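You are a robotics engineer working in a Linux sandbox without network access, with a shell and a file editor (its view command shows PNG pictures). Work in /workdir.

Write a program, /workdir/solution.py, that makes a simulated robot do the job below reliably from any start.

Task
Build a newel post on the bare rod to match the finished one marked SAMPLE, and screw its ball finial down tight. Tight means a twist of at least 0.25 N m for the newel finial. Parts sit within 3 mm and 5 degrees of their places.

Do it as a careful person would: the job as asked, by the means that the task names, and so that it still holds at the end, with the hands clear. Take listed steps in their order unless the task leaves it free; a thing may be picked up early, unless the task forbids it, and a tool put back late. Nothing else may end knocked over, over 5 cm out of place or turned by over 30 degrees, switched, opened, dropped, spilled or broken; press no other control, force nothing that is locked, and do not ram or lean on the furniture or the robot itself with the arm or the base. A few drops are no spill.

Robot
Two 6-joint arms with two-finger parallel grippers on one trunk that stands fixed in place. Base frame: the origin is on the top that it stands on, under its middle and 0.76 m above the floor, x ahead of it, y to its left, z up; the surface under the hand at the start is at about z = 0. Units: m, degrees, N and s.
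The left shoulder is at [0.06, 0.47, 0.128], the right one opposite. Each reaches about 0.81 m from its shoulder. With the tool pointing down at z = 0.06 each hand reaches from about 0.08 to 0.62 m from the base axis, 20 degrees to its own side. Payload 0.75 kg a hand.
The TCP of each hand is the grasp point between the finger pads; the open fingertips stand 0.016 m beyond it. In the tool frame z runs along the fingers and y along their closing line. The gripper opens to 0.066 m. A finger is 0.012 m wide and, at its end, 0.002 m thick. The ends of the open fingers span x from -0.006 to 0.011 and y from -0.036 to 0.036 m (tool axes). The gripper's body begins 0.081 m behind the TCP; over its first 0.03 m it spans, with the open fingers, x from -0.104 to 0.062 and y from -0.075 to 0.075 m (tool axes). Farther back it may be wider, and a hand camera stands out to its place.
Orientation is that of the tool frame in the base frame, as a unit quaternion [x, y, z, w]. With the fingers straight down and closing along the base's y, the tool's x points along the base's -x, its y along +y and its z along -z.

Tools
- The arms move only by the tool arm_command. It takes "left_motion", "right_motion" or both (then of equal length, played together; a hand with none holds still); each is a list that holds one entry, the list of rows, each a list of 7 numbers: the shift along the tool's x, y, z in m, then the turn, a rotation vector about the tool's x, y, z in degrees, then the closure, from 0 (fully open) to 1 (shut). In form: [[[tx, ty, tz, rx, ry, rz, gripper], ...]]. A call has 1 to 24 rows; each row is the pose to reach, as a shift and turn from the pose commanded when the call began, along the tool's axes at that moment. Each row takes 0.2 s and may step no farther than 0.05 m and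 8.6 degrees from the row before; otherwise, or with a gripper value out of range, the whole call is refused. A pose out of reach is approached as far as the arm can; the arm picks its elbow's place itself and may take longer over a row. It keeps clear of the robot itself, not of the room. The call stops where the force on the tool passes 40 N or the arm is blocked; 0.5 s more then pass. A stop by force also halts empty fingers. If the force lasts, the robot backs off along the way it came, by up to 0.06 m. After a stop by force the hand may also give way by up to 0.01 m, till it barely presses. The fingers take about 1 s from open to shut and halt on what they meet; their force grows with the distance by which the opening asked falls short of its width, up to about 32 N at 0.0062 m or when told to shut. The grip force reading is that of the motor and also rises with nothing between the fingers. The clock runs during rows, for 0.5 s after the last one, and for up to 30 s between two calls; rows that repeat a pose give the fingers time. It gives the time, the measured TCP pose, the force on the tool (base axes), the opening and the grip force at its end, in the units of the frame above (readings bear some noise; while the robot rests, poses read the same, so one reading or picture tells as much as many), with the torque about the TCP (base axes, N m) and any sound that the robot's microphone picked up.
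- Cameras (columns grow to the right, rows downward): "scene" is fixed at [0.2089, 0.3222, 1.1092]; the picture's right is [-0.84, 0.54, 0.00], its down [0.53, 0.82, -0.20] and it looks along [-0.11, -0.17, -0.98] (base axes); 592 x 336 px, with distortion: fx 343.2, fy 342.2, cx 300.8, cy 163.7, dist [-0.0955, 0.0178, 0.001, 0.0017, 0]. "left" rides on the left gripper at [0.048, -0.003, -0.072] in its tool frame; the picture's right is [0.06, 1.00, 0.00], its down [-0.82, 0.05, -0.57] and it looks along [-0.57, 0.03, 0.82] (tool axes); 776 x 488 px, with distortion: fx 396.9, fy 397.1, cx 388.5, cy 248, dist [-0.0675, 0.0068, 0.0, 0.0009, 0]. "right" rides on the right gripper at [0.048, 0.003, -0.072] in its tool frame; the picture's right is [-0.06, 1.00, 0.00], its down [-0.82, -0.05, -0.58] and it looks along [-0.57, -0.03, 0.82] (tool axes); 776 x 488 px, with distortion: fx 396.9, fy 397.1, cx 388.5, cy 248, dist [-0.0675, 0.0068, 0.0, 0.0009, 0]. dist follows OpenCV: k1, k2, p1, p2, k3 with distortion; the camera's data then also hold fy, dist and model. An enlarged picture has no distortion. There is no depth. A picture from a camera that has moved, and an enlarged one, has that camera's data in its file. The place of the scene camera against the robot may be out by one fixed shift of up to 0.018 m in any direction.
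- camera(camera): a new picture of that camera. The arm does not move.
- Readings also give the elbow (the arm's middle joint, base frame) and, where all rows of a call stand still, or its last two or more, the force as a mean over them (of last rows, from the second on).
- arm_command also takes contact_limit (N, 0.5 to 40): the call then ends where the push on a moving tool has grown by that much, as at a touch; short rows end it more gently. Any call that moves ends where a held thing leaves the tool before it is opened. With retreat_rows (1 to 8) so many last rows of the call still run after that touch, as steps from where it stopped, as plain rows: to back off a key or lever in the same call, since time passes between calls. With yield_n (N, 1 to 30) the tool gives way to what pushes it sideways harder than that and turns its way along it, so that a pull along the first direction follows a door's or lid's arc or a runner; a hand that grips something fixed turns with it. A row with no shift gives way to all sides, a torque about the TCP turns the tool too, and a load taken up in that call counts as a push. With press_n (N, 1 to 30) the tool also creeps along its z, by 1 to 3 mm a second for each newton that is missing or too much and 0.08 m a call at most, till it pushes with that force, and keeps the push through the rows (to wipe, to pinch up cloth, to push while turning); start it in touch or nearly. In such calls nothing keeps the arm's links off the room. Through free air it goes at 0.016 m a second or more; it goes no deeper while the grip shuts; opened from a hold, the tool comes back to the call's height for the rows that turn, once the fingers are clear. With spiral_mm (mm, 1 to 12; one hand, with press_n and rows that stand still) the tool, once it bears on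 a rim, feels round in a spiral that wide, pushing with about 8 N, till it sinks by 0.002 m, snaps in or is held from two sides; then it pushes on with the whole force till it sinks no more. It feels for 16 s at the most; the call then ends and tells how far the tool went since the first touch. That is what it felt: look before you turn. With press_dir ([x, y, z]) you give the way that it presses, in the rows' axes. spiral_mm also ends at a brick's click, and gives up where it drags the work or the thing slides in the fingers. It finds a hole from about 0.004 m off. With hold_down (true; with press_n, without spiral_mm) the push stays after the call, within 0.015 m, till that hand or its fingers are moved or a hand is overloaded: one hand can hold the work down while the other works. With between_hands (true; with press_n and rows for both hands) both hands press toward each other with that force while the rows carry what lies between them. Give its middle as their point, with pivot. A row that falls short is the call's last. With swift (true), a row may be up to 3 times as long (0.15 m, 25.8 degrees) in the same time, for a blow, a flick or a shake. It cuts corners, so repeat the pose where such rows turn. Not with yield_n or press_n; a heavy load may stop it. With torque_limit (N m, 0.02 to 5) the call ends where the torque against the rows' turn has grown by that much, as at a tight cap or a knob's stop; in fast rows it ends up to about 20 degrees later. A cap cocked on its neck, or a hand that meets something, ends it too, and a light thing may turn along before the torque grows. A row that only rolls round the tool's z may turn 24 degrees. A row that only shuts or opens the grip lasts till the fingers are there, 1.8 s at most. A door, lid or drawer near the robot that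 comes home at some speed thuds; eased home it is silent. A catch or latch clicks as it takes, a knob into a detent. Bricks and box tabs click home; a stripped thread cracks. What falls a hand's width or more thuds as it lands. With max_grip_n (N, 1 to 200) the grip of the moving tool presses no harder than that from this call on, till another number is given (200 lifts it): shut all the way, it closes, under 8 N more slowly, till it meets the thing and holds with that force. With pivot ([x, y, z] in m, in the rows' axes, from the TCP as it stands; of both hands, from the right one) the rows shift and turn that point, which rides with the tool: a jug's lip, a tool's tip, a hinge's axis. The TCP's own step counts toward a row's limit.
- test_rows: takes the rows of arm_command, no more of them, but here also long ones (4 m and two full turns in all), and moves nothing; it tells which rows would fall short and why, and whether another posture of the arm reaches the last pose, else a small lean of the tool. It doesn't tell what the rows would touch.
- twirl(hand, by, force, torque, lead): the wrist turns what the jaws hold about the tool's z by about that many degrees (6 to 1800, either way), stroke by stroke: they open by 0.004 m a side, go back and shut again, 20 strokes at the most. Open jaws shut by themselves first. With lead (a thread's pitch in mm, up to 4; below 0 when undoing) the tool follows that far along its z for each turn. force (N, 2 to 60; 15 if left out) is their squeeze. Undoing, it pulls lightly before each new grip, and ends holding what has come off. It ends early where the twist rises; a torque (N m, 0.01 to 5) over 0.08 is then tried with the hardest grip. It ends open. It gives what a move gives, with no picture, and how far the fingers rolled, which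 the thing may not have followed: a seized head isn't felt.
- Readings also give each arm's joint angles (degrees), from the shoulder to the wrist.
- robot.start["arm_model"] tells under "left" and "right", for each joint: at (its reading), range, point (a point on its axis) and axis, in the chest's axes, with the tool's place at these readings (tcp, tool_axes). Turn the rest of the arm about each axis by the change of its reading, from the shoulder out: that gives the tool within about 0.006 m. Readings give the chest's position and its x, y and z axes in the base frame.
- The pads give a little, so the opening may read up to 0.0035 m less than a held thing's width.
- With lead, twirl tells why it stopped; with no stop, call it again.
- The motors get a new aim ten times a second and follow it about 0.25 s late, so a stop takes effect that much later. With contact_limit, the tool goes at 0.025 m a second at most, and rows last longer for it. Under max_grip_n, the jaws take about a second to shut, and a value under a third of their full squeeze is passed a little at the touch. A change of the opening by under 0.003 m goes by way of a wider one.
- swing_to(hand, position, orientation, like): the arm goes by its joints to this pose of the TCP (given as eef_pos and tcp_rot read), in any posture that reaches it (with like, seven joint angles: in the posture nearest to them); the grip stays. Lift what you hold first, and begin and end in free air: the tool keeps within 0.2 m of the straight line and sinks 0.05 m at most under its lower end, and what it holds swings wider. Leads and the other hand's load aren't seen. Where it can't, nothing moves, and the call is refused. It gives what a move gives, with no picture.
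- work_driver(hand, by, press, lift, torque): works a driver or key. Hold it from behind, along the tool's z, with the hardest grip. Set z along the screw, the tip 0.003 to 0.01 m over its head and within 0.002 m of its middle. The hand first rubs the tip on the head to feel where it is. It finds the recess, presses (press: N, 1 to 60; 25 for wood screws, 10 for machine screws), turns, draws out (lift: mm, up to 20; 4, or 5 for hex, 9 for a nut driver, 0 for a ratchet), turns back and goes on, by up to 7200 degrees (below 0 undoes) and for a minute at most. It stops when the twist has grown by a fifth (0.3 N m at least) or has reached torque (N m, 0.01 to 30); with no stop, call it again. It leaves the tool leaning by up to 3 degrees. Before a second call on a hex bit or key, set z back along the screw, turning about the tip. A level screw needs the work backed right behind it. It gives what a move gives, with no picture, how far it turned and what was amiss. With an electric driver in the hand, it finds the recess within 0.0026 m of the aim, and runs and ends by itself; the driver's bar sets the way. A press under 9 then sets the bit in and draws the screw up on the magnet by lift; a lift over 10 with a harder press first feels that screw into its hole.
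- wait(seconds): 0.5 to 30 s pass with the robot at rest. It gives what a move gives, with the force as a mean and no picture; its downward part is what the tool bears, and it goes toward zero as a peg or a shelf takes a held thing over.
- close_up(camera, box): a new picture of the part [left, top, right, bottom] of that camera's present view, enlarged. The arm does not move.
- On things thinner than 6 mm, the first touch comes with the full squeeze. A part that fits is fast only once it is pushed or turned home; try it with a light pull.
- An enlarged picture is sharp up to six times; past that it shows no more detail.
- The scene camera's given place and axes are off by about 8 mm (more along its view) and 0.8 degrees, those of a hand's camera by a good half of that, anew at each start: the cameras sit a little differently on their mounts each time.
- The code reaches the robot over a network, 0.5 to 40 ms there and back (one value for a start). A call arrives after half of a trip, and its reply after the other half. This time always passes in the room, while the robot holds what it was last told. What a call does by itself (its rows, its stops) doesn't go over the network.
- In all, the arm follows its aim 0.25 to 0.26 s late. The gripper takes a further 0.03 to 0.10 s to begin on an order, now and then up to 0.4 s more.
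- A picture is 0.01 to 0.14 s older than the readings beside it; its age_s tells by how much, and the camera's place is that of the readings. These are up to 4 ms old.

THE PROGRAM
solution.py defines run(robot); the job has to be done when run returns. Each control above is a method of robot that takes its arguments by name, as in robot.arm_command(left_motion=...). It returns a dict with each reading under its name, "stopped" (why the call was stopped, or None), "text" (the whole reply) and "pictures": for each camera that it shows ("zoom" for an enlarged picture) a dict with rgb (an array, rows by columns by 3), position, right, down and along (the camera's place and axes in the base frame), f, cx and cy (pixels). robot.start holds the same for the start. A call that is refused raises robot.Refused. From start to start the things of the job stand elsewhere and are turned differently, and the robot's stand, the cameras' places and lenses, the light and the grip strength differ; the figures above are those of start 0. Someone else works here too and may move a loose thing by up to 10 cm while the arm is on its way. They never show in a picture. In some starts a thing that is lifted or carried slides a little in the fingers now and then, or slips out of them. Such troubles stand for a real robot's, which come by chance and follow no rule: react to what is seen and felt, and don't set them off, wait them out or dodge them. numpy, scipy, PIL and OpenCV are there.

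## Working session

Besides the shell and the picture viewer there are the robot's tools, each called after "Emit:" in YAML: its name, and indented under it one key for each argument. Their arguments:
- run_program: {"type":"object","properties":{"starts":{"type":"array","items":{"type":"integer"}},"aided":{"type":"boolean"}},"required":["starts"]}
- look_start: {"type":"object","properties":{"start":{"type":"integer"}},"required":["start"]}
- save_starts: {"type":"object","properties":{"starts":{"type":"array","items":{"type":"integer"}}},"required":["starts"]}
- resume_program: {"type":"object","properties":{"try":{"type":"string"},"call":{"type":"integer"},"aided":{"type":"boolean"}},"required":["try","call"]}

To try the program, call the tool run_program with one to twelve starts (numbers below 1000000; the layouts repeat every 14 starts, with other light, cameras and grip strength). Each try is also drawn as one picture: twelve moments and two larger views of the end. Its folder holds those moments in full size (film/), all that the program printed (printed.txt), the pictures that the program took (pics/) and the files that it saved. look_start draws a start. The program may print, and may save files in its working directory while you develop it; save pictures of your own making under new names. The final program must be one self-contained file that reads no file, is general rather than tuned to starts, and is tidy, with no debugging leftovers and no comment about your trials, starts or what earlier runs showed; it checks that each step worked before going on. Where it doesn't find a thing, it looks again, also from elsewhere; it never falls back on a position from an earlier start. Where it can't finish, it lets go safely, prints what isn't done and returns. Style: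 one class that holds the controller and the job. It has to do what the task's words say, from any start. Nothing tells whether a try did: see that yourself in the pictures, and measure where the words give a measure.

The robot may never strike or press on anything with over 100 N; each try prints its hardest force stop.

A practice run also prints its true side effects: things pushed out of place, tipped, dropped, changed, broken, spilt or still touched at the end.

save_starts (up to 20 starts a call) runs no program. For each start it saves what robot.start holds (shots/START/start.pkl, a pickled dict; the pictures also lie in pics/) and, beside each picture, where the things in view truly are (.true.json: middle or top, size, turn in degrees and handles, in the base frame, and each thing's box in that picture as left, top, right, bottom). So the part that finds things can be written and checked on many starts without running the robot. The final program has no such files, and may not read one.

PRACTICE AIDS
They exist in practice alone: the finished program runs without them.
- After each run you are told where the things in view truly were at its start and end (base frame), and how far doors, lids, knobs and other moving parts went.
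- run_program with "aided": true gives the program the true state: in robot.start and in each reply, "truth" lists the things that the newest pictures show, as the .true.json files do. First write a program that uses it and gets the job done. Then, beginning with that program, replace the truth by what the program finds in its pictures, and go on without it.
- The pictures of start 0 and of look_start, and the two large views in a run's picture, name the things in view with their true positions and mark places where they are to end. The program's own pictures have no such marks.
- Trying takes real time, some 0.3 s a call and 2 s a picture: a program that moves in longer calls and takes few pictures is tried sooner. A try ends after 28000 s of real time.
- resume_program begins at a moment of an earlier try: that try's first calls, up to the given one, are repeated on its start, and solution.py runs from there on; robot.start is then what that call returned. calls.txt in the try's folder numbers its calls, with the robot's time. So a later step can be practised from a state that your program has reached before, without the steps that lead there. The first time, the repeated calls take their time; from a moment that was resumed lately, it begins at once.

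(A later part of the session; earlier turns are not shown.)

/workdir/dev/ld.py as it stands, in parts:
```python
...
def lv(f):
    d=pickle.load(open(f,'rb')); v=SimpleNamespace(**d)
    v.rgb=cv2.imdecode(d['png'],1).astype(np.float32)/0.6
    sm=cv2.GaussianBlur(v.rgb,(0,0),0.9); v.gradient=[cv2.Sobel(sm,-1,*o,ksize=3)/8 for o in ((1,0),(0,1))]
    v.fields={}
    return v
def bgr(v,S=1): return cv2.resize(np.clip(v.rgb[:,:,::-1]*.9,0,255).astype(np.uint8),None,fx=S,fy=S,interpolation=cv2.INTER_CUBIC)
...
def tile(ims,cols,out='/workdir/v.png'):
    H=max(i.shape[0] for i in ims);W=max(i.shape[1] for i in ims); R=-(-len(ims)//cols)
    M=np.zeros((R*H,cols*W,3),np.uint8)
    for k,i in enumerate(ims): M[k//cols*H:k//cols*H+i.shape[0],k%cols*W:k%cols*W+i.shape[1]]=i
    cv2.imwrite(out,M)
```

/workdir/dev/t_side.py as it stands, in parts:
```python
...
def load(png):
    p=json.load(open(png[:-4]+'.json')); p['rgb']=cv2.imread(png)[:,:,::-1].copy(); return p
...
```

```bash
cd /workdir && cat src/c_ctrl.py src/d_job.py src/z_tail.py
```

```text
# ---------------------------------------------------------------- the controller and the job

class JobError(Exception):
    """A step that can't be finished."""


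class NewelBuilder:
    """Drives the robot and builds the post."""

    def __init__(self, robot):
        self.robot = robot
        self.readings = robot.start
        self.arms = [self.describe_arm(hand) for hand in ("left", "right")]
        self.plate = None           # position and yaw of the plate with the bare rod
        self.sample = None          # position of the sample
        self.loose = {}             # where each part that is still to be fitted stands
        self.stack = []             # the parts on the rod, from the bottom up

    def describe_arm(self, hand):
        model, picture = self.robot.start["arm_model"][hand], self.robot.start["pictures"][hand]
        tcp, tool = np.array(self.readings[hand + "_eef_pos"]), np.array(model["tool_axes"]).T
        camera = make_view(picture)
        return SimpleNamespace(
            hand=hand, sense=np.sign(model["axis"][0][2]), closure=0.0,
            shoulder=np.add(self.readings["chest position"], model["point"][1]),
            command=(tcp, tool), trend=np.zeros(6), offsets=np.zeros(6), held=None,
            lag=np.stack([JOINT_SAG, JOINT_PLAY], 1),
            lag_doubt=np.array([np.diag([0.2, 0.03 + 0.15 * play]) ** 2 for play in JOINT_PLAY]),
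            mount=tool.T @ (camera.position - tcp), mount_axes=tool.T @ camera.axes,
            mount_twist=np.zeros(3), sightings=[], plate=None)

    # ------------------------------------------------------------ moving

    def call(self, control, **arguments):
        reply = getattr(self.robot, control)(**arguments)
        if "left_eef_pos" in reply:
            self.readings = reply
        return reply

    def reading(self, arm, name):
        return np.array(self.readings[f"{arm.hand}_{name}"], float)

    def joints(self, arm):
        """The joint readings, made finer with the TCP reading."""
        coarse = np.delete(self.reading(arm, "joint angles"), 2)
        fine = inverse_kinematics(arm, self.reading(arm, "eef_pos"), forward_kinematics(arm, coarse)[1])
        return fine if fine is not None and np.abs(fine - coarse).max() < 2 else coarse

    def pose(self, arm):
        """Where the TCP truly is, as far as the calibration knows."""
        return forward_kinematics(arm, self.joints(arm) + arm.offsets)

    def reaches(self, arm, point, axes, margin=3.0):
        return inverse_kinematics(arm, point, axes, margin) is not None

    def aim(self, arm, q, point, axes):
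        """The joint readings of a pose, and the command that gets there from q against friction."""
        goal = inverse_kinematics(arm, point, axes)
        if goal is None:
            raise JobError(f"the {arm.hand} arm can't reach {np.round(point, 3)}")
        goal = goal - arm.offsets
        arm.trend = np.where(np.abs(goal - q) > 0.03, np.sign(goal - q), arm.trend)
        return goal, goal + arm.lag[:, 0] + arm.trend * arm.lag[:, 1]

    def learn_lag(self, arm, before):
        """Update each joint's sag and play from the move just made, as a Kalman filter does."""
        q, commanded = self.joints(arm), inverse_kinematics(arm, *arm.command)
        if commanded is None or np.abs(commanded - q).max() > 12:
            return
        for joint, (lag, doubt) in enumerate(zip(arm.lag, arm.lag_doubt)):
            share = np.array([1.0, arm.trend[joint]])
            surprise = commanded[joint] - q[joint] - share @ lag
            sliding = (q[joint] - before[joint]) * arm.trend[joint] > 0.08
            if sliding or surprise * arm.trend[joint] > 0:
                gain = doubt @ share / (share @ doubt @ share + JOINT_SCATTER[joint] ** 2)
                lag += gain * surprise
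                doubt -= np.outer(gain, share @ doubt)

    def doubt_sag(self, arm, distance):
        """The sag changes with the posture, and with the load as if the hand had gone some way."""
        arm.lag_doubt[:, 0, 0] += (distance * SAG_PER_METRE) ** 2 + 0.02**2

    def send(self, arm, poses, **options):
        """Command a run of poses as rows, and keep track of the pose commanded last."""
        reply, rows, last = None, [], arm.command
        for point, axes in poses:
            spin = to_rotvec(last[1].T @ axes)
            count = int(max(np.linalg.norm(point - last[0]) / 0.048, np.linalg.norm(spin) / 8.3)) + 1
            rows += [(last[0] + (point - last[0]) * i / count, last[1] @ from_rotvec(spin * i / count))
                     for i in range(1, count + 1)]
            last = point, axes
        for first in range(0, len(rows), 20):
            origin, frame = arm.command
            motion = [[*map(float, frame.T @ (point - origin)), *map(float, to_rotvec(frame.T @ axes)),
                       arm.closure] for point, axes in rows[first:first + 20]]
            reply = self.call("arm_command", **{arm.hand + "_motion": [motion]}, **options)
            arm.command = rows[first:first + 20][-1]
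            if reply["stopped"]:
                self.forget_command(arm)
                break
        return reply

    def forget_command(self, arm):
        """After a stop, or a move that the robot steered itself, the command is where the arm is."""
        arm.command = forward_kinematics(arm, self.joints(arm))
        self.doubt_sag(arm, 0.1)

    def follow(self, arm, path, free=True, **options):
        """Take the true TCP through these poses. In free air the arm's sag is learnt on the way."""
        q, commands = self.joints(arm), []
        for point, axes in path:
            q, command = self.aim(arm, q, point, axes)
            commands.append(forward_kinematics(arm, command))
        start = self.joints(arm)
        self.doubt_sag(arm, np.linalg.norm(path[-1][0] - self.pose(arm)[0]))
        reply = self.send(arm, commands, **options)
        if free and not reply["stopped"]:
            self.learn_lag(arm, start)
        return reply

    def line(self, start, end, step=0.025, angle=6.0):
        """Poses on the straight way between two poses."""
        spin = to_rotvec(start[1].T @ end[1])
        count = int(max(np.linalg.norm(end[0] - start[0]) / step, np.linalg.norm(spin) / angle)) + 1
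        return [(start[0] + (end[0] - start[0]) * t, start[1] @ from_rotvec(spin * t))
                for t in np.arange(1, count + 1) / count]

    def move(self, arm, point, axes=None, step=0.025, **options):
        here = self.pose(arm)
        return self.follow(arm, self.line(here, (point, here[1] if axes is None else axes), step), **options)

    def settle(self, arm, point, axes, tolerance=0.0007, step=0.01):
        """Move to a pose in free air and correct until the readings agree with it."""
        for _ in range(4):
            self.move(arm, point, axes, step)
            reached = self.pose(arm)
            if (np.linalg.norm(reached[0] - point) < tolerance
                    and np.linalg.norm(to_rotvec(reached[1].T @ axes)) < 0.8):
                break

    def swing(self, arm, point, axes):
        """Go by the joints to a pose in free air."""
        before = self.joints(arm)
        _, command = self.aim(arm, before, point, axes)
        command = np.clip(command, JOINT_LOW + 0.5, JOINT_HIGH - 0.5)
        position, frame = forward_kinematics(arm, command)
        reply = self.call("swing_to", hand=arm.hand, position=position.tolist(),
                          orientation=Rotation.from_matrix(frame).as_quat().tolist(),
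                          like=np.insert(command, 2, 0).tolist())
        arm.command = position, frame
        self.doubt_sag(arm, 0.2)
        if reply["stopped"]:
            self.forget_command(arm)
            raise JobError(f"the {arm.hand} arm was stopped on its way: {reply['stopped']}")
        self.learn_lag(arm, before)

    def set_jaws(self, arm, opening, force=200):
        """Open or shut the jaws where the hand is, and give the opening that they come to."""
        arm.closure = float(np.clip(1 - opening / FULL_OPENING, 0, 1))
        self.send(arm, [arm.command] * 4, max_grip_n=force)
        return float(self.reading(arm, "gripper_width"))

    # ------------------------------------------------------------ seeing

    def camera_pose(self, arm, q, offsets, twist):
        tcp, tool = forward_kinematics(arm, q + offsets)
        tips = np.array([PAD_X, 0, 0.016])
        mount = tips + from_rotvec(twist) @ (arm.mount - tips)
        return tcp + tool @ mount, tool @ from_rotvec(twist) @ arm.mount_axes

    def look(self, arm):
        """A picture from the hand's camera, at its calibrated pose and with the fingers masked."""
        picture = self.call("camera", camera=arm.hand)["pictures"][arm.hand]
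        q = self.joints(arm)
        view = make_view(picture, *self.camera_pose(arm, q, arm.offsets, arm.mount_twist))
        view.q, view.tool = q, self.pose(arm)
        opening = float(self.reading(arm, "gripper_width"))
        for side in (-1, 1):
            outline = FINGER_OUTLINE * [1, side, 1] + [0, side * opening / 2, 0]
            a, b, c, d = project(view, outline @ view.tool[1].T + view.tool[0])
            corners = np.array([b + 900 * unit(a - b), b, c, c + 900 * unit(d - c)])
            cv2.fillPoly(view.blind, [corners.round().astype(np.int32)], 1)
        view.blind = cv2.dilate(view.blind, np.ones((9, 9), np.uint8))
        return view

    def calibrate_mount(self, arm, views):
        """Find where the camera sits on the hand from the open fingers, which are dark in every view."""
        darkest = np.minimum(np.max([view.rgb for view in views], axis=0), 110)
        view = make_view(self.robot.start["pictures"][arm.hand], arm.mount, arm.mount_axes, darkest)
        edges = finger_edges(float(self.reading(arm, "gripper_width")))
        shifts = box_points((-0.015, 0.015), (-0.015, 0.015), (-0.015, 0.015), (37, 37, 16)) @ view.axes.T
        shift, _ = best_shift(view, edges, shifts, 3.0)
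        fit = fit_pose(view, lambda camera: edges, shift, np.eye(3), 0.003, 0.5, (6, 4, 3, 2), PINCH)
        if fit.support > 0.6:
            arm.mount, arm.mount_axes = fit.axes.T @ (arm.mount - fit.position), fit.axes.T @ arm.mount_axes
        return fit.support

    def stack_top(self):
        return PLATE_TOP + sum(PARTS[name].height for name in self.stack)

    def sight_plate(self, arm, view, centre, half):
        """Find the plate and its rod in a view, and calibrate the arm by it. Says whether it did."""
        score, position, yaw = search_plate(view, centre, half)
        if score < 0.3:
            return False
        fit = fit_post(view, position, turn("z", yaw), min(self.stack_top(), ROD_TOP - 0.005))
        if fit.support < 0.6 or fit.rod_support < 0.6:
            return False
        arm.plate = arm.plate or SimpleNamespace(position=position, yaw=yaw)
        square = turn("z", 90 * np.round((arm.plate.yaw - bearing(fit.axes[:, 0])) / 90))
        axes = fit.axes @ square
        arm.sightings.append((view.q, axes.T @ (view.position - fit.position), axes.T @ view.axes))
        self.calibrate_joints(arm)
        position, frame = self.camera_pose(arm, view.q, arm.offsets, arm.mount_twist)
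        arm.tip = position + frame @ view.axes.T @ (fit.position + ROD_TOP * axes[:, 2] - view.position)
        return True

    def calibrate_joints(self, arm):
        """Fit the joints' offsets and the plate's place to all the arm's sightings of the plate."""
        def misfit(x):
            plate, flat = np.array([x[9], x[10], 0]) / 1000, turn("z", x[11])
            errors = [x[:3] / 0.7, x[3:6] / 3, x[6:9] / 0.4]
            for q, position, axes in arm.sightings:
                expected = self.camera_pose(arm, q, x[:6], x[6:9])
                errors += [(plate + flat @ position - expected[0]) / 0.0015,
                           to_rotvec(flat @ axes @ expected[1].T) / 0.3]
            return np.concatenate(errors)

        guess = np.r_[arm.offsets, arm.mount_twist, 1000 * arm.plate.position[:2], arm.plate.yaw]
        x = least_squares(misfit, guess).x
        arm.offsets, arm.mount_twist = x[:6], x[6:9]
        arm.plate = SimpleNamespace(position=np.array([x[9], x[10], 0]) / 1000, yaw=x[11])

    def scene_view(self, centre, half):
        """An enlarged view from the scene camera of the bench around a point."""
        whole = make_view(self.robot.start["pictures"]["scene"])
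        rim = project(whole, circle_edges(centre, half, 16)[:, :3])
        size = np.array(whole.blind.shape[::-1])
        low, high = np.clip(rim.min(0), 0, size - 40), np.clip(rim.max(0), 40, size)
        reply = self.call("close_up", camera="scene", box=[int(v) for v in (*low, *high)])
        return make_view(reply["pictures"]["zoom"])

    # ------------------------------------------------------------ picking up

    def obstacles(self, arm, but=None):
        """Everything known to stand on the bench, as upright cylinders."""
        posts = [(*place[:2], PARTS[name].radius, place[2] + PARTS[name].height)
                 for name, place in self.loose.items() if name != but]
        rod = arm.plate.position[:2]
        return posts + ROBOT_POSTS + [(*rod, ROD_RADIUS + 0.005, ROD_TOP), (*rod, 0.031, self.stack_top())]

    def grip_point(self, name, place, tool):
        """Where the TCP goes to hold a standing part, with the fingertips just off the ground."""
        tips = np.array([[-0.005, 0, 0.016], [0.010, 0, 0.016]]) - PINCH
        height = max(PARTS[name].grip, 0.001 - (tips @ tool[2]).min())
        return place + height * UP - tool @ PINCH

    def opening_for(self, name):
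        return min(2 * PARTS[name].radius + 0.016, FULL_OPENING)

    def room_for_grip(self, arm, name, tool):
        """How far the hand stays from everything else when it holds the part with these axes."""
        tcp = self.grip_point(name, self.loose[name], tool)
        if not all(self.reaches(arm, tcp + height * UP, tool, 5) for height in (0, 0.1, 0.2)):
            return -1.0
        posts = self.obstacles(arm, name)
        body = HAND_BODY @ tool.T + tcp
        fingers = finger_points(self.opening_for(name)) @ tool.T + tcp
        return min(gap_to_posts(body, posts) - 0.004, body[:, 2].min() - 0.014, gap_to_posts(fingers, posts))

    def plan_grip(self, arm, name, leans):
        """The tool's axes for picking a part up: the first of these leans that leaves room."""
        plans = []
        for lean in leans:
            for azimuth in range(-180, 180, 5):
                tool = leaning_tool(azimuth, lean)
                room = self.room_for_grip(arm, name, tool)
                if room > 0:
                    q = inverse_kinematics(arm, self.grip_point(name, self.loose[name], tool), tool)
                    effort = np.abs(q - self.joints(arm))[3:].max()
                    plans.append((min(room, 0.012) - 0.00002 * effort - 0.00012 * abs(lean - leans[0]), tool))
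        if not plans:
            raise JobError(f"no room to take hold of the {name}")
        return max(plans, key=lambda plan: plan[0])[1]

    def pick(self, arm, name, leans, force=200):
        tool = self.plan_grip(arm, name, leans)
        arm.closure = 1 - self.opening_for(name) / FULL_OPENING
        self.swing(arm, self.grip_point(name, self.loose[name], tool) + 0.2 * UP, tool)
        for height, step, search in ((0.1, 0.03, 0.025), (0.04, 0.02, 0.006), (0.02, 0.007, 0.003), (0, 0.005, 0.003)):
            self.move(arm, self.grip_point(name, self.loose[name], tool) + height * UP, tool, step)
            self.loose[name] = fit_part(self.look(arm), PARTS[name], self.loose[name], search, 0.008).position
        width = self.set_jaws(arm, 0, force)
        place = fit_part(self.look(arm), PARTS[name], self.loose[name], 0.004, 0.004).position
        tcp, tool = self.pose(arm)
        arm.held = SimpleNamespace(name=name, position=tool.T @ (place - tcp), axes=tool.T, width=width)
        self.doubt_sag(arm, 0.1)

    # ------------------------------------------------------------ the held part

    def held_pose(self, arm):
        tcp, tool = self.pose(arm)
        return tcp + tool @ arm.held.position, tool @ arm.held.axes

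    def still_holds(self, arm):
        return self.reading(arm, "gripper_width") > arm.held.width - 0.008

    def see_held(self, arm):
        """Measure how the part sits in the fingers now. Gives how far it has slid."""
        view, held = self.look(arm), arm.held
        part, (tcp, tool) = PARTS[held.name], view.tool
        view.position, view.axes = tool.T @ (view.position - tcp), tool.T @ view.axes
        middle = part.grip * UP

        def fitted(position, axes):
            return fit_pose(view, lambda camera: part_edges(part, camera), position, axes,
                            (0.003, 0.001, 0.003), (1.0, 3.0, 1.0), pivot=middle)

        fit = fitted(held.position, held.axes)
        if fit.support < 0.75:
            shifts = box_points((-0.014, 0.014), (-0.001, 0.001), (-0.014, 0.014), (33, 3, 33))
            guesses = []
            for tilt in range(-18, 19, 6):
                axes = turn("y", tilt) @ held.axes
                position = held.position + (held.axes - axes) @ middle
                edges = placed(part_edges(part, (view.position - position) @ axes, 0.006), position, axes)
                shift, score = best_shift(view, edges, shifts)
                guesses.append((score - 0.003 * abs(tilt), position + shift, axes))
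            fit = max(fit, fitted(*max(guesses, key=lambda guess: guess[0])[1:]), key=lambda fit: fit.support)
        slide = np.linalg.norm(fit.position - held.position)
        if fit.support > 0.55:
            held.position, held.axes = fit.position, fit.axes
        return slide

    def upright_grip(self, arm, azimuth):
        """The tool's axes that hold the part upright, with the fingers toward the azimuth."""
        axis = arm.held.axes[:, 2]
        across = unit(np.array([0.0, 1.0, 0.0]) - axis * axis[1])
        forward = np.cross(axis, across)
        return turn("z", azimuth) @ np.stack([forward, -across, axis])

    def carrying_pose(self, arm, foot, azimuth):
        """The TCP's pose that puts the held part upright with its foot at this point."""
        tool = self.upright_grip(arm, azimuth)
        return foot - tool @ arm.held.position, tool

    def pivot_held(self, arm, lean):
        """With the part on the rod and the grip eased, lean the fingers further about their pads."""
        tcp, tool = self.pose(arm)
        foot, axes = self.held_pose(arm)
        azimuth, start = tool_angles(tool)
        pads = foot + UP * max(np.clip((tcp + tool @ PINCH - foot)[2], 0, PARTS[arm.held.name].height), 0)
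        pinch = tool.T @ (pads - tcp)
        self.set_jaws(arm, 0, 5)
        tools = [leaning_tool(azimuth, angle) for angle in np.linspace(start, lean, int(abs(lean - start) / 1.5) + 2)]
        self.follow(arm, [(pads - axes @ pinch, axes) for axes in tools[1:]], free=False)
        self.set_jaws(arm, 0, 200)
        tcp, tool = self.pose(arm)
        arm.held.position, arm.held.axes = tool.T @ (foot - tcp), tool.T

def run(robot):
    NewelBuilder(robot).run()
```

```bash
cd /workdir && cat dev/devbase.py dev/e9.py dev/e10.py dev/ld.py; ls runs; ls runs/016* | head -80
```

```text
import pickle, time
np.set_printoptions(precision=1,suppress=True,linewidth=200)
class Dev(NewelBuilder):
    def __init__(s,robot):
        global DEV; DEV=s; s.n=0; s.jf=open('joints.log','w'); s.lf=open('dev.log','w'); s.tr={}; s.nv=0
        super().__init__(robot); s.upd(robot.start)
    def upd(s,r):
        for t in r.get('truth') or []:
            if t['name'].startswith('newel'): s.tr[t['name'][6:]]=t
    def log(s,*a): print(s.n,*a,file=s.lf,flush=True)
    def call(s,control,**k):
        r=super().call(control,**k); s.n+=1; s.upd(r); s.last=r
        if 'left_eef_pos' in r:
            h=k.get('hand') or ('right' if 'right_motion' in k else 'left')
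            a=s.arms[h=='right']; p,R=s.pose(a)
            extra=[l for l in r['text'].split('\n') if not l.startswith(('t:','left_','right_','chest','left joints','right joints'))]
            s.log(control,h[0],'t',r['t'],'p',p*1000,'az %.0f lean %.1f'%(bearing(np.cross(UP,R[:,1])),np.degrees(np.arccos(-R[2,2]))),'F',r[h+'_contact_force'],'w %.1f'%(1000*r[h+'_gripper_width']),r[h+'_finger_force'],{x:y for x,y in k.items() if x not in ('left_motion','right_motion','position','orientation','like','hand')} or '',' | '.join(extra))
        return r
    def send(s,arm,poses,**o):
        q0=s.joints(arm); r=super().send(arm,poses,**o); c=inverse_kinematics(arm,*arm.command)
        if c is not None: print(s.n,arm.hand[0],r['t'],int(bool(r['stopped'])),len(poses),*np.round(np.r_[q0,c,s.joints(arm)],3),file=s.jf,flush=True)
        return r
    def keep(s,v,tag,**more):
        d={k:x for k,x in vars(v).items() if k not in ('gradient','rgb','fields')}; d.update(more)
        d['png']=cv2.imencode('.png',np.clip(v.rgb*0.6,0,255).astype(np.uint8))[1]; d['truth']=dict(s.tr)
        pickle.dump(d,open('view_%03d_%s.pkl'%(s.n,tag),'wb')); return v
    def look(s,arm):
        import inspect
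        return s.keep(super().look(arm),inspect.stack()[1].function)
    def scene_view(s,c,h): return s.keep(super().scene_view(c,h),'scene',centre_=c)
    def show(s,*names):
        s.call('camera',camera='scene')
        s.log('TRUTH',*[(n,s.tr[n]['centre'],s.tr[n]['tilt'],s.tr[n]['yaw']) for n in names if n in s.tr])

def hover(spot,z,az,lean,back):
    return np.array([*(spot-back*heading(az))[:2],z]),leaning_tool(az,lean)

_fp=fit_part
def fit_part(*a):
    f=_fp(*a); DEV.log('fit',f.position*1000,'%.2f'%f.support); return f
def run(robot):
    d=Dev(robot); L,R=d.arms
    c=np.array([*d.tr['foot plate']['centre'][:2],0])
    for k,(az,lean,back,z) in enumerate(((-105,40,.06,.33),(-150,45,.05,.29),(-125,25,.04,.28))):
        d.swing(L,*hover(c,z,az,lean,back))
        if k==0: m=L.mount; d.log('mount',d.calibrate_mount(L),(L.mount-m)*1000)
        d.log('plate',d.sight_plate(L,d.look(L),c,0.07),L.offsets,L.mount_twist,L.plate and (L.plate.position-c)*1000)
    plans={'foot cover':(-100,24),'tube':(-130,30),'collar':(-170,25),'urn':(-130,30),'bead':(-130,45),'neck ring':(-150,45),'finial':(-125,45)}
    for i,name in enumerate(plans):
        d.show(name); part=PARTS[name]
        d.loose={n:np.array([*d.tr[n]['centre'][:2],d.tr[n]['foot_top_z'][0]]) for n in PARTS if n not in d.stack}
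        d.move(L,*hover(c,.275,-125,plans[name][1],.02))
        d.log('plate',d.sight_plate(L,d.look(L),c,0.07),L.offsets,L.mount_twist,L.plate and (L.plate.position-c)*1000,(L.tip-c)*1000)
        T=leaning_tool(*plans[name]); d.log('room',name,d.room_for_grip(L,name,T)); d.plan_grip=lambda *a:T
        d.pick(L,name,None); d.log('HELD',name,L.held.position*1000,L.held.width)
        az=plans[name][0]; foot=d.held_pose(L)[0]; tip=L.tip
        d.move(L,*d.carrying_pose(L,np.array([*foot[:2],.265]),az),.02)
        if not d.still_holds(L): print(name,'lost'); return
        az=-125
        d.move(L,*d.carrying_pose(L,tip+.028*UP,az),.02)
        if not d.still_holds(L): print(name,'lost'); return
        d.log('slide',d.see_held(L)*1000,L.held.position*1000)
        for h,st in ((.015,.005),(.006,.003)):
            d.move(L,*d.carrying_pose(L,tip+h*UP,az),st)
        d.show(name,'foot plate'); e=(np.array(d.tr[name]['centre'])-d.tr['foot plate']['centre'])[:2]*1000
        d.move(L,*d.carrying_pose(L,tip-.010*UP,az),.002,free=False); z=d.held_pose(L)[0][2]-tip[2]; d.show(name,'foot plate')
        print(name,'err',e,'depth %.1f'%(z*1000),'true %.0f'%(1000*d.tr[name]['foot_top_z'][0]-237))
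        if name==FINIAL: break
        if z>-.005: return
        seat=d.stack_top()
        d.move(L,*d.carrying_pose(L,np.array([*tip[:2],max(ROD_TOP-part.height-.008,seat)]),az),.004,free=False); d.show(name,'foot plate')
        if plans[name][1]<42:
            d.pivot_held(L,44); d.show(name,'foot plate'); d.log('slide',d.see_held(L)*1000,L.held.position*1000,tool_angles(d.upright_grip(L,0)))
        z0=d.held_pose(L)[0][2]; n=int((z0-seat)/.04)+1
        for k in range(1,n+1):
            a=az+(-30*k/n if i==0 else 0); z=z0+(seat-.001-z0)*k/n
            r=d.move(L,*d.carrying_pose(L,np.array([*tip[:2],z+tip[2]-ROD_TOP]),a),.006,free=False,contact_limit=12); d.log('foot',(d.held_pose(L)[0]-[*tip[:2],z])*1000); d.show(name,'foot plate')
            if r['stopped']: break
        d.set_jaws(L,d.opening_for(name)); L.held=None; d.show(name,'foot plate'); d.stack.append(name)
        p,A=d.pose(L); a=tool_angles(A)[0]
        d.move(L,p-.05*A[:,2],A,.01); d.move(L,np.array([*(p-.05*A[:,2])[:2],.3]),A); d.show(name,'foot plate')
    d.look(L); d.set_jaws(L,.066); d.show(FINIAL); p,A=d.pose(L); d.move(L,p-.06*A[:,2],A,.01); d.show(FINIAL); d.look(L)
def run(robot):
    d=Dev(robot); L,R=d.arms
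    d.move(R,d.pose(R)[0]*[1,1,0]+.36*UP,step=.04)
    d.swing(L,*hover(np.array([.15,.12,0]),.38,-115,35,0)); d.look(L)
    d.swing(R,*hover(np.array([.15,-.24,0]),.38,115,35,0)); d.look(R)
    for a,azs in ((L,(-105,-150,-125)),(R,(110,160,135))):
        V=[]
        for az,(lean,back,z) in zip(azs,((40,.04,.33),(45,.03,.29),(25,.03,.28))):
            d.show(); c=np.array([*d.tr['foot plate']['centre'][:2],0])
            d.swing(a,*hover(c,z,az,lean,back)); V.append(d.look(a))
            d.log('plate',d.sight_plate(a,V[-1],c,0.12),a.offsets,a.mount_twist,a.plate and (a.plate.position-c)*1000)
        m=a.mount; d.log('mount',d.calibrate_mount(a,V),(a.mount-m)*1000); d.calibrate_joints(a); d.log(a.offsets,(a.plate.position-c)*1000)
        if a is L:
            B=np.array([0.09,0.21,0])
            for az,lean,back,z in ((-110,45,.07,.27),(-175,45,.07,.27),(-20,45,.07,.27)):
                d.swing(L,*hover(B,z,az,lean,back)); d.look(L)
    def side(a,spot,b,dist,z):
        along=unit(spot+.135*UP-(spot+dist*heading(b)+z*UP)); right=unit(np.cross(UP,along)); cam=np.stack([right,np.cross(along,right),along],1)
        T=cam@a.mount_axes.T; return spot+dist*heading(b)+z*UP-T@a.mount,T
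    d.move(R,d.pose(R)[0]+[.1,-.1,.05],step=.04)
    d.swing(R,*side(R,c,-45,.3,.25)); d.look(R)
    S=np.array([.121,-.325,0])
    for b in (10,35):
        d.swing(R,*side(R,S,b,.3,.25)); d.look(R)
import sys,glob,pickle
exec(open('/workdir/src/a_head.py').read()+open('/workdir/src/b_vision.py').read())
np.set_printoptions(precision=1,suppress=True,linewidth=170)
def lv(f):
    d=pickle.load(open(f,'rb')); v=SimpleNamespace(**d)
    v.rgb=cv2.imdecode(d['png'],1).astype(np.float32)/0.6
    sm=cv2.GaussianBlur(v.rgb,(0,0),0.9); v.gradient=[cv2.Sobel(sm,-1,*o,ksize=3)/8 for o in ((1,0),(0,1))]
    v.fields={}
    return v
def bgr(v,S=1): return cv2.resize(np.clip(v.rgb[:,:,::-1]*.9,0,255).astype(np.uint8),None,fx=S,fy=S,interpolation=cv2.INTER_CUBIC)
def draw(im,view,edges,fit=None,S=1):
    u=project(view,edges[:,:3])
    for i,a in enumerate(u):
        c=(0,255,0) if fit is None or len(fit.confirmed)!=len(u) or fit.confirmed[i] else ((0,0,255) if fit.visible[i] else (255,0,0))
        cv2.circle(im,(int((a[0]+.5)*S),int((a[1]+.5)*S)),1,c,-1)
def tile(ims,cols,out='/workdir/v.png'):
    H=max(i.shape[0] for i in ims);W=max(i.shape[1] for i in ims); R=-(-len(ims)//cols)
    M=np.zeros((R*H,cols*W,3),np.uint8)
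    for k,i in enumerate(ims): M[k//cols*H:k//cols*H+i.shape[0],k%cols*W:k%cols*W+i.shape[1]]=i
    cv2.imwrite(out,M)
002_start1
003_start4
004_start4
005_start4
006_start4
006_start7
007_start4
008_start5
008_start7
009_start5
010_start5
011_start5
012_start5
013_start0
013_start1
013_start5
014_start1
015_start1
016_start16
016_start17
016_start20
016_start22
016_start23
016_start24
runs/016_start16:
calls.txt
dev.log
film
film.png
joints.log
pics
printed.txt
solution.py
view_003_run.pkl
view_005_run.pkl
view_008_run.pkl
view_011_run.pkl
view_014_run.pkl
view_016_run.pkl
view_018_run.pkl
view_020_run.pkl
view_023_run.pkl
view_026_run.pkl
view_029_run.pkl
view_032_run.pkl
view_034_run.pkl
view_036_run.pkl

runs/016_start17:
calls.txt
dev.log
film
film.png
joints.log
pics
printed.txt
solution.py
view_003_run.pkl
view_005_run.pkl
view_008_run.pkl
view_011_run.pkl
view_014_run.pkl
view_016_run.pkl
view_018_run.pkl
view_020_run.pkl
view_023_run.pkl
view_026_run.pkl
view_029_run.pkl
view_032_run.pkl
view_034_run.pkl
view_036_run.pkl

runs/016_start20:
calls.txt
dev.log
film
film.png
joints.log
pics
printed.txt
solution.py
view_003_run.pkl
view_005_run.pkl
view_008_run.pkl
view_011_run.pkl
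view_014_run.pkl
view_016_run.pkl
view_018_run.pkl
view_020_run.pkl
view_023_run.pkl
view_026_run.pkl
view_029_run.pkl
view_032_run.pkl
view_034_run.pkl
view_036_run.pkl

runs/016_start22:
calls.txt
dev.log
film
film.png
joints.log
pics
printed.txt
```

View /workdir/start0/pics/000_scene.png

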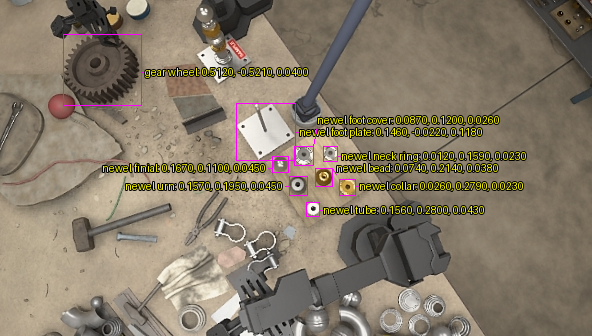

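```bash
cd /workdir && for s in 16 17 20 22 23 24; do echo == $s; grep -E "plate|mount|^[0-9]+ \[" runs/016_start$s/dev.log; done; cat > /tmp/a.py <<'E'
exec(open('/workdir/dev/ld.py').read())
fs=sorted(glob.glob('/workdir/runs/016_start17/view_*'))
tile([cv2.resize(bgr(lv(f)),None,fx=.62,fy=.62,interpolation=cv2.INTER_AREA) for f in fs],4)
E
python3 /tmp/a.py
```

```text
== 16
8 plate True [ 0.  -0.  -0.  -0.4  2.2  0.7] [-0.  -0.1 -0. ] [0.1 4.6 0. ]
11 plate True [-0.   0.  -0.1 -1.8  1.4  3. ] [-0.1 -0.1 -0.1] [6.5 1.1 0. ]
14 plate True [-0.   0.1 -0.1 -1.8  1.3  3. ] [-0.1 -0.2 -0.1] [6.8 0.8 0. ]
14 mount 0.9642857142857143 [ 1.2  5.6 -1.8]
14 [ 0.   0.   0.2 -2.1  0.9  3.1] [3.4 3.1 0. ]
23 plate True [ 0.  -0.2 -0.2  3.1 -0.5  1.3] [0. 0. 0.] [-6.6  1.5  0. ]
26 plate True [-0.  -0.2 -0.2  4.1  0.3 -0.3] [-0.  -0.1 -0. ] [-10.6   0.4   0. ]
29 plate True [-0.  -0.2 -0.1  4.2  0.1 -0.3] [-0.1 -0.1 -0. ] [-10.3   1.1   0. ]
29 mount 0.9523809523809523 [ 1.4  1.5 -0.8]
29 [ 0.  -0.1 -0.1  3.9  0.2 -0.7] [-9.7  2.6  0. ]
== 17
8 plate True [-0.   0.1  0.1  0.9 -1.5 -0.1] [0.  0.1 0. ] [ 3.2 -3.4  0. ]
11 plate True [ 0.   0.2  0.1 -0.  -2.2  1.3] [-0.  0. -0.] [ 6.6 -4.1  0. ]
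14 plate True [-0.   0.1  0.1 -0.  -2.1  1.2] [-0.1  0.1 -0. ] [ 6.2 -3.5  0. ]
14 mount 1.0 [-5.  -1.6 -2.1]
14 [ 0.   0.2 -0.1  0.2 -2.1  0.9] [ 9.6 -0.3  0. ]
23 plate True [ 0.   0.1  0.1 -1.7  0.  -0.8] [-0. -0. -0.] [ 8.3 -3.1  0. ]
26 plate True [-0.   0.2  0.  -2.2 -0.6 -0.1] [ 0.1 -0.2  0. ] [10.5 -0.3  0. ]
29 plate True [-0.   0.2  0.1 -2.2 -0.6 -0.1] [ 0.  -0.3  0. ] [10.5 -0.   0. ]
29 mount 0.9880952380952381 [-1.7 -4.4  1.1]
29 [-0.  -0.   0.  -2.2 -0.6  0.1] [ 7.8 -4.   0. ]
== 20
8 plate True [ 0.  -0.4 -0.3 -1.2  1.9  0.1] [-0.  -0.1 -0. ] [-3.5  4.6  0. ]
11 plate True [-0.  -0.3 -0.3 -2.8  0.8  3.1] [-0.1  0.  -0.1] [4.2 3.1 0. ]
14 plate True [ 0.  -0.4 -0.3 -2.8  0.8  3.1] [-0.1  0.  -0.1] [4.3 3.4 0. ]
14 mount 0.9523809523809523 [-0.3  0.3 -5.8]
14 [ 0.   0.   0.  -2.8  0.2  2.7] [7.2 3.8 0. ]
23 plate True [-0.  -0.3 -0.3  0.8 -0.8 -0. ] [-0. -0. -0.] [0.4 7.5 0. ]
26 plate True [ 0.  -0.3 -0.3  2.1  0.6 -2.4] [-0.  0. -0.] [-7.8  4.3  0. ]
29 plate True [ 0.  -0.3 -0.3  2.1  0.7 -2.4] [-0.  0. -0.] [-8.   3.8  0. ]
29 mount 0.9642857142857143 [-1.4  0.2 -4. ]
29 [ 0.  -0.1 -0.2  2.   0.4 -3. ] [-5.2  2.9  0. ]
== 22
8 plate True [ 0.   0.2  0.1 -0.4 -1.3 -0.7] [0. 0. 0.] [0.6 8.3 0. ]
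11 plate True [ 0.   0.1  0.3 -2.3 -3.1  2.6] [ 0.  -0.2 -0. ] [12.3  6.6  0. ]
14 plate False [ 0.   0.1  0.3 -2.3 -3.1  2.6] [ 0.  -0.2 -0. ] [12.3  6.6  0. ]
14 mount 0.9642857142857143 [-0.6 -7.1  2.7]
14 [-0.   0.  -0.1 -2.3 -2.1  2.1] [15.2  4.   0. ]
23 plate True [ 0.  -0.3 -0.3  3.9  0.9  2.5] [ 0. -0.  0.] [-11.2   4.2   0. ]
26 plate True [-0.  -0.3 -0.3  4.4  1.3  1.5] [ 0.  -0.2  0. ] [-13.3   4.3   0. ]
29 plate True [ 0.  -0.3 -0.2  4.5  1.2  1.6] [ 0.  -0.2  0. ] [-13.    4.6   0. ]
29 mount 0.9642857142857143 [ 0.6 -1.7  0.1]
29 [ 0.  -0.4 -0.2  4.3  1.2  1.3] [-14.3   3.8   0. ]
== 23
8 plate True [ 0.   0.2  0.2  0.6 -0.4  0.2] [-0.  0. -0.] [ 0.1 -7.4  0. ]
11 plate True [ 0.   0.2  0.2  2.2  0.9 -2.7] [0. 0. 0.] [-10.2  -4.4   0. ]
14 plate True [ 0.   0.2  0.3  2.3  1.  -2.8] [-0.1  0.1  0. ] [-10.7  -4.3   0. ]
14 mount 0.9642857142857143 [-2.8 -0.4 -1.7]
14 [ 0.   0.2  0.2  2.3  0.9 -2.9] [-8.8 -2.3  0. ]
23 plate True [-0.  -0.3 -0.2 -1.1  2.6  0.9] [ 0.  -0.1  0. ] [-6.2 -3.3  0. ]
26 plate True [-0.  -0.2 -0.2 -0.7  2.5  0.3] [ 0.  -0.3  0. ] [-6.9 -2.6  0. ]
29 plate True [ 0.  -0.2 -0.1 -0.6  2.5  0.2] [ 0.  -0.4  0. ] [-7.  -2.6  0. ]
29 mount 0.9642857142857143 [ 0.7  1.7 -1.2]
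29 [ 0.  -0.1 -0.1 -0.8  2.5 -0.1] [-5.7 -1.4  0. ]
== 24
8 plate True [ 0.  -0.3 -0.3 -1.9 -0.4 -1.2] [ 0. -0.  0.] [4.5 4.6 0. ]
11 plate True [ 0.  -0.3 -0.2 -2.  -0.4 -0.9] [0.  0.1 0. ] [4.6 5.6 0. ]
14 plate True [ 0.  -0.3 -0.2 -2.  -0.5 -0.9] [0.1 0.1 0. ] [5.  5.6 0. ]
14 mount 0.9761904761904762 [ 0.8 -2.9 -6.2]
14 [ 0.   0.2 -0.  -2.1 -0.9 -1.6] [9.7 3.8 0. ]
23 plate True [ 0.  -0.  -0.  -0.7 -2.3 -1.5] [-0.  0. -0.] [9.2 2.9 0. ]
26 plate True [ 0.  -0.1 -0.   0.5 -1.1 -3.6] [-0.1  0.  -0.1] [2.7 0.6 0. ]
29 plate True [ 0.  -0.1 -0.   0.5 -1.2 -3.5] [-0.1 -0.  -0.1] [3.2 0.7 0. ]
29 mount 0.9642857142857143 [-0.5 -0.5 -0. ]
29 [ 0.  -0.1 -0.1  0.4 -0.9 -3.7] [ 2.9 -0.3  0. ]
```

View /workdir/v.png

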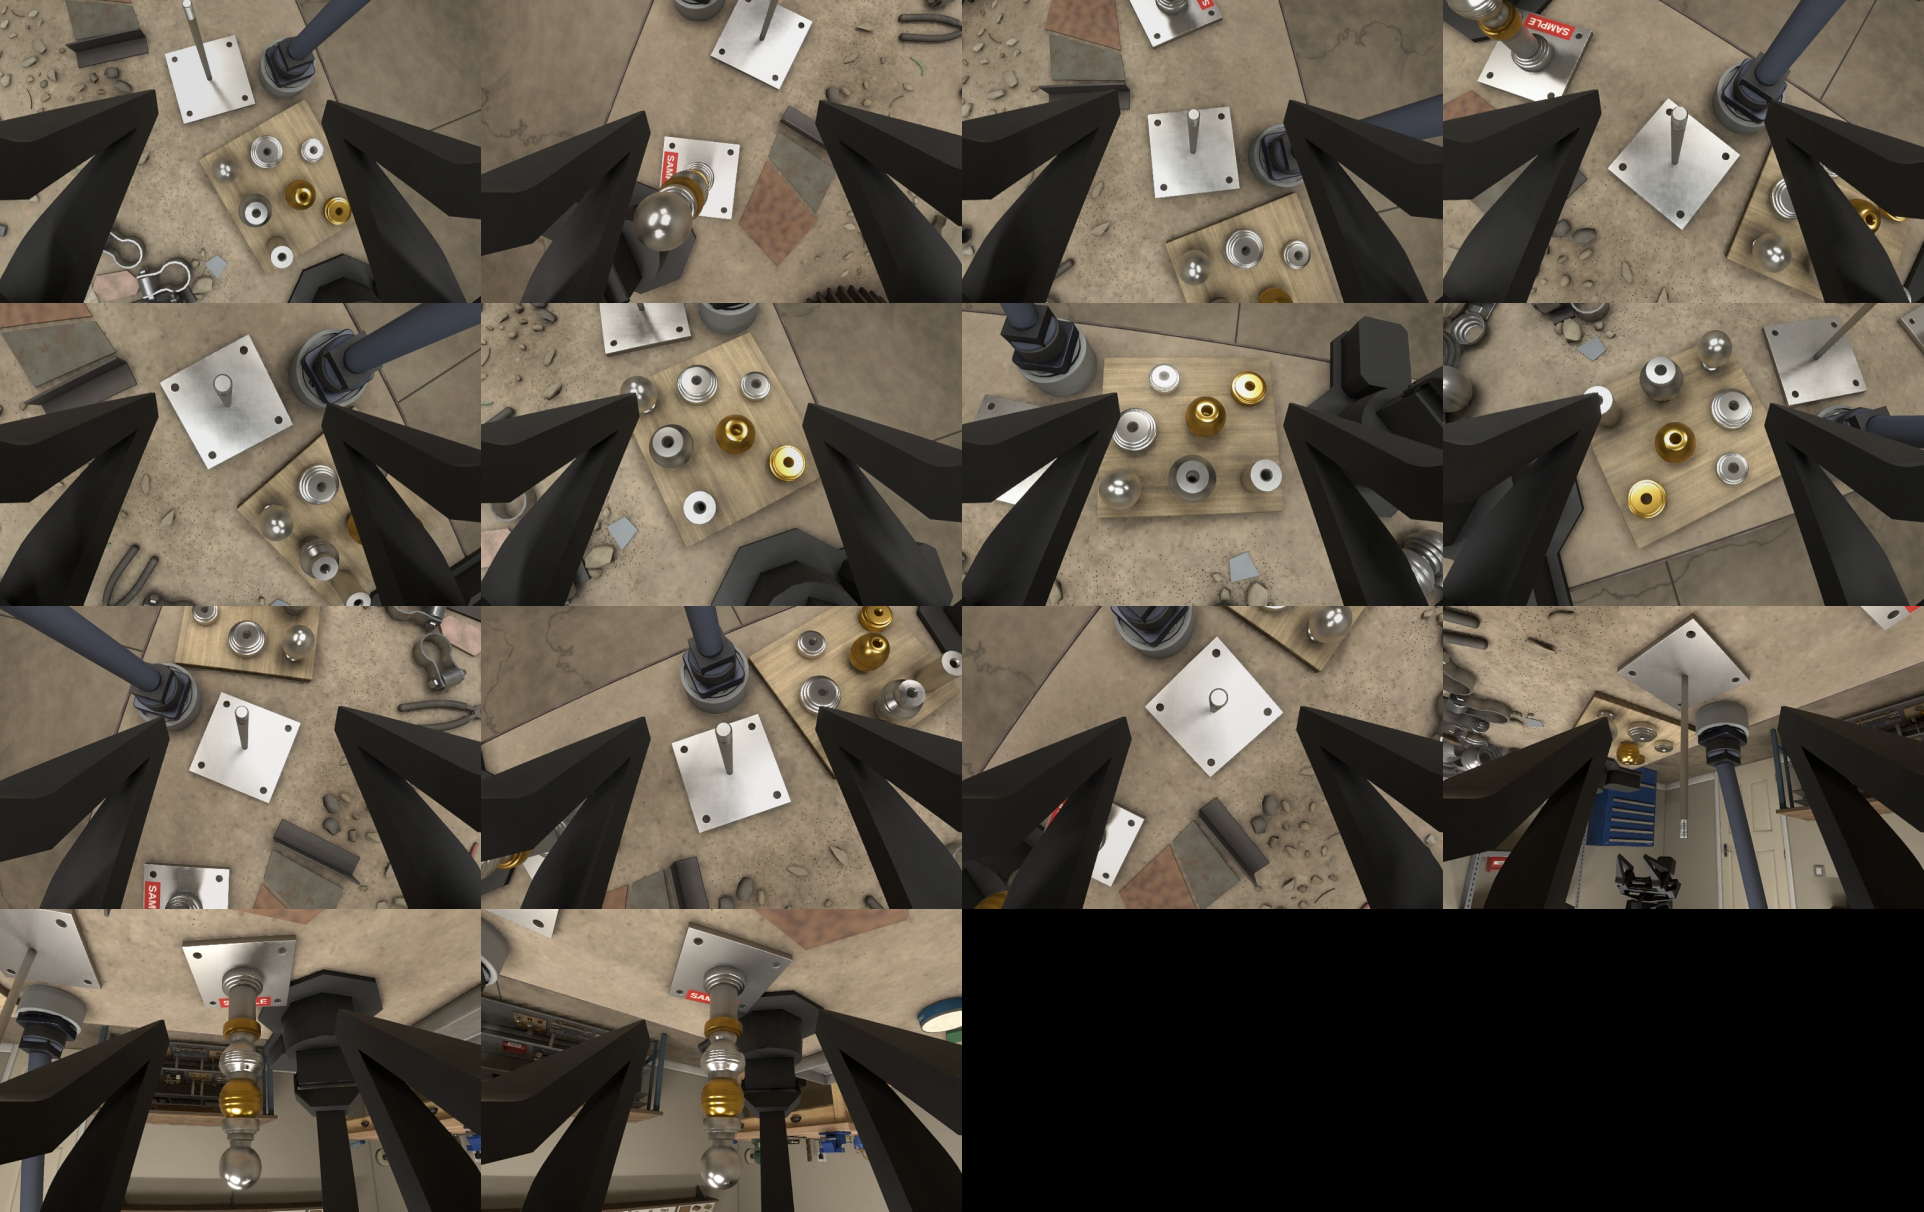

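```bash
cd /workdir && python3 - <<'E'
import json,pickle
t=json.load(open('shots/0/pics/000_scene.true.json')) if __import__('os').path.exists('shots/0/pics/000_scene.true.json') else None
import glob
print(glob.glob('shots/0/*')+glob.glob('shots/0/pics/*'))
for x in (t if isinstance(t,list) else t.get('things',t)):
    if 'finial' in str(x) or 'plate' in str(x): print(x)
E
cat runs/015_start1/printed.txt | tail -20; tail -30 runs/015_start1/dev.log
```

```text
['shots/0/start.pkl', 'shots/0/pics', 'shots/0/pics/000_scene.png', 'shots/0/pics/000_left.json', 'shots/0/pics/000_left.png', 'shots/0/pics/000_scene.json', 'shots/0/pics/000_scene.true.json', 'shots/0/pics/000_right.true.json', 'shots/0/pics/000_right.png', 'shots/0/pics/000_left.true.json', 'shots/0/pics/000_right.json']
{'name': 'newel foot plate', 'centre': [0.146, -0.022, 0.118], 'size': [0.14, 0.14, 0.237], 'yaw': -89.0, 'tilt': 0, 'foot_top_z': [0.0, 0.237], 'box': [236, 103, 295, 160]}
{'name': 'newel finial', 'centre': [0.167, 0.11, 0.045], 'size': [0.047, 0.046, 0.059], 'yaw': -90.0, 'tilt': 0, 'foot_top_z': [0.015, 0.074], 'box': [272, 156, 288, 172]}
foot cover err [1. 0.] depth -10.0 true -12
tube err [-2. -1.] depth -2.7 true -3
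40 TRUTH ('foot cover', [0.14, -0.019, 0.144], 1, -126.0) ('foot plate', [0.139, -0.018, 0.118], 0, -84.0)
41 arm_command l t 43.7 p [155.4  -7.1 148.2] az -136 lean 46.1 F [4.1, -5.3, 1.6] w 66.2 0.1 {'max_grip_n': 200} 
42 TRUTH ('foot cover', [0.14, -0.018, 0.021], 0, -126.0) ('foot plate', [0.139, -0.018, 0.118], 0, -84.0)
43 arm_command l t 45.3 p [180.9  17.3 198.3] az -135 lean 46.7 F [-0.7, -0.7, -7.5] w 66.2 0.1  
44 arm_command l t 46.8 p [182.4  17.2 298.5] az -135 lean 46.1 F [-8.2, 12.3, -6.7] w 66.2 0.0  
45 TRUTH ('foot cover', [0.14, -0.018, 0.021], 0, -126.0) ('foot plate', [0.139, -0.018, 0.118], 0, -84.0)
46 TRUTH ('tube', [0.16, 0.285, 0.043], 0, -90.0)
47 arm_command l t 48.3 p [152.5  -2.1 276.5] az -125 lean 30.1 F [-4.5, 14.4, -8.2] w 66.2 0.1  
48 plate True [-0.   0.5  0.5 -2.7 -0.6  2.2] [-0.1 -0.2 -0. ] [8.2 2.6 0. ] [  8.    1.7 237.6]
48 room tube 0.03295945596477262
49 swing_to l t 50.8 p [162.  291.9 256. ] az -131 lean 29.7 F [7.1, -6.2, 4.2] w 66.2 0.1  
50 arm_command l t 52.1 p [164.8 289.1 152.9] az -130 lean 30.4 F [-0.4, -0.6, 5.5] w 53.9 0.0  
51 fit [162.7 292.1  13.3] 1.00
52 arm_command l t 53.5 p [166.4 298.   94.5] az -130 lean 30.0 F [-0.1, -0.4, 6.4] w 53.9 0.0  
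53 fit [161.7 292.9  14.6] 1.00
54 arm_command l t 54.9 p [166.8 298.6  75.9] az -130 lean 29.8 F [0.4, 0.9, 5.5] w 53.9 0.1  
55 fit [161.7 293.   15.2] 1.00
56 arm_command l t 56.4 p [165.2 298.7  56.2] az -130 lean 30.0 F [0.1, -0.9, 7.0] w 53.9 0.0  
57 fit [161.2 293.4  15.5] 0.91
58 arm_command l t 58.3 p [165.1 298.8  55.4] az -130 lean 30.0 F [2.5, 3.1, 6.4] w 37.1 32.7 {'max_grip_n': 200} 
59 fit [159.4 294.7  15.8] 0.88
59 HELD tube [-13.9   1.8  37.8] 0.0371
60 arm_command l t 61.6 p [165.  300.4 304.7] az -130 lean 30.0 F [-5.8, 3.0, -8.7] w 37.1 32.9  
61 arm_command l t 65.4 p [151.1 -10.7 302.1] az -125 lean 29.5 F [-5.6, 14.5, -10.6] w 37.1 32.6  
62 slide 3.454190716692825 [-16.    1.9  35. ]
63 arm_command l t 66.9 p [150.5 -10.3 288.9] az -125 lean 33.3 F [5.2, -16.2, 5.8] w 37.1 33.3  
64 arm_command l t 68.1 p [150.9 -10.3 280.2] az -125 lean 33.0 F [6.1, -18.0, 6.8] w 37.1 32.5  
65 TRUTH ('tube', [0.137, -0.019, 0.27], 3, -86.0) ('foot plate', [0.139, -0.018, 0.118], 0, -84.0)
66 arm_command l t 70.3 p [152.3  -8.9 273. ] az -125 lean 33.6 F [5.9, -13.9, 9.5] w 37.1 33.0  
67 TRUTH ('tube', [0.139, -0.018, 0.263], 4, -86.0) ('foot plate', [0.139, -0.018, 0.118], 0, -84.0)
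```

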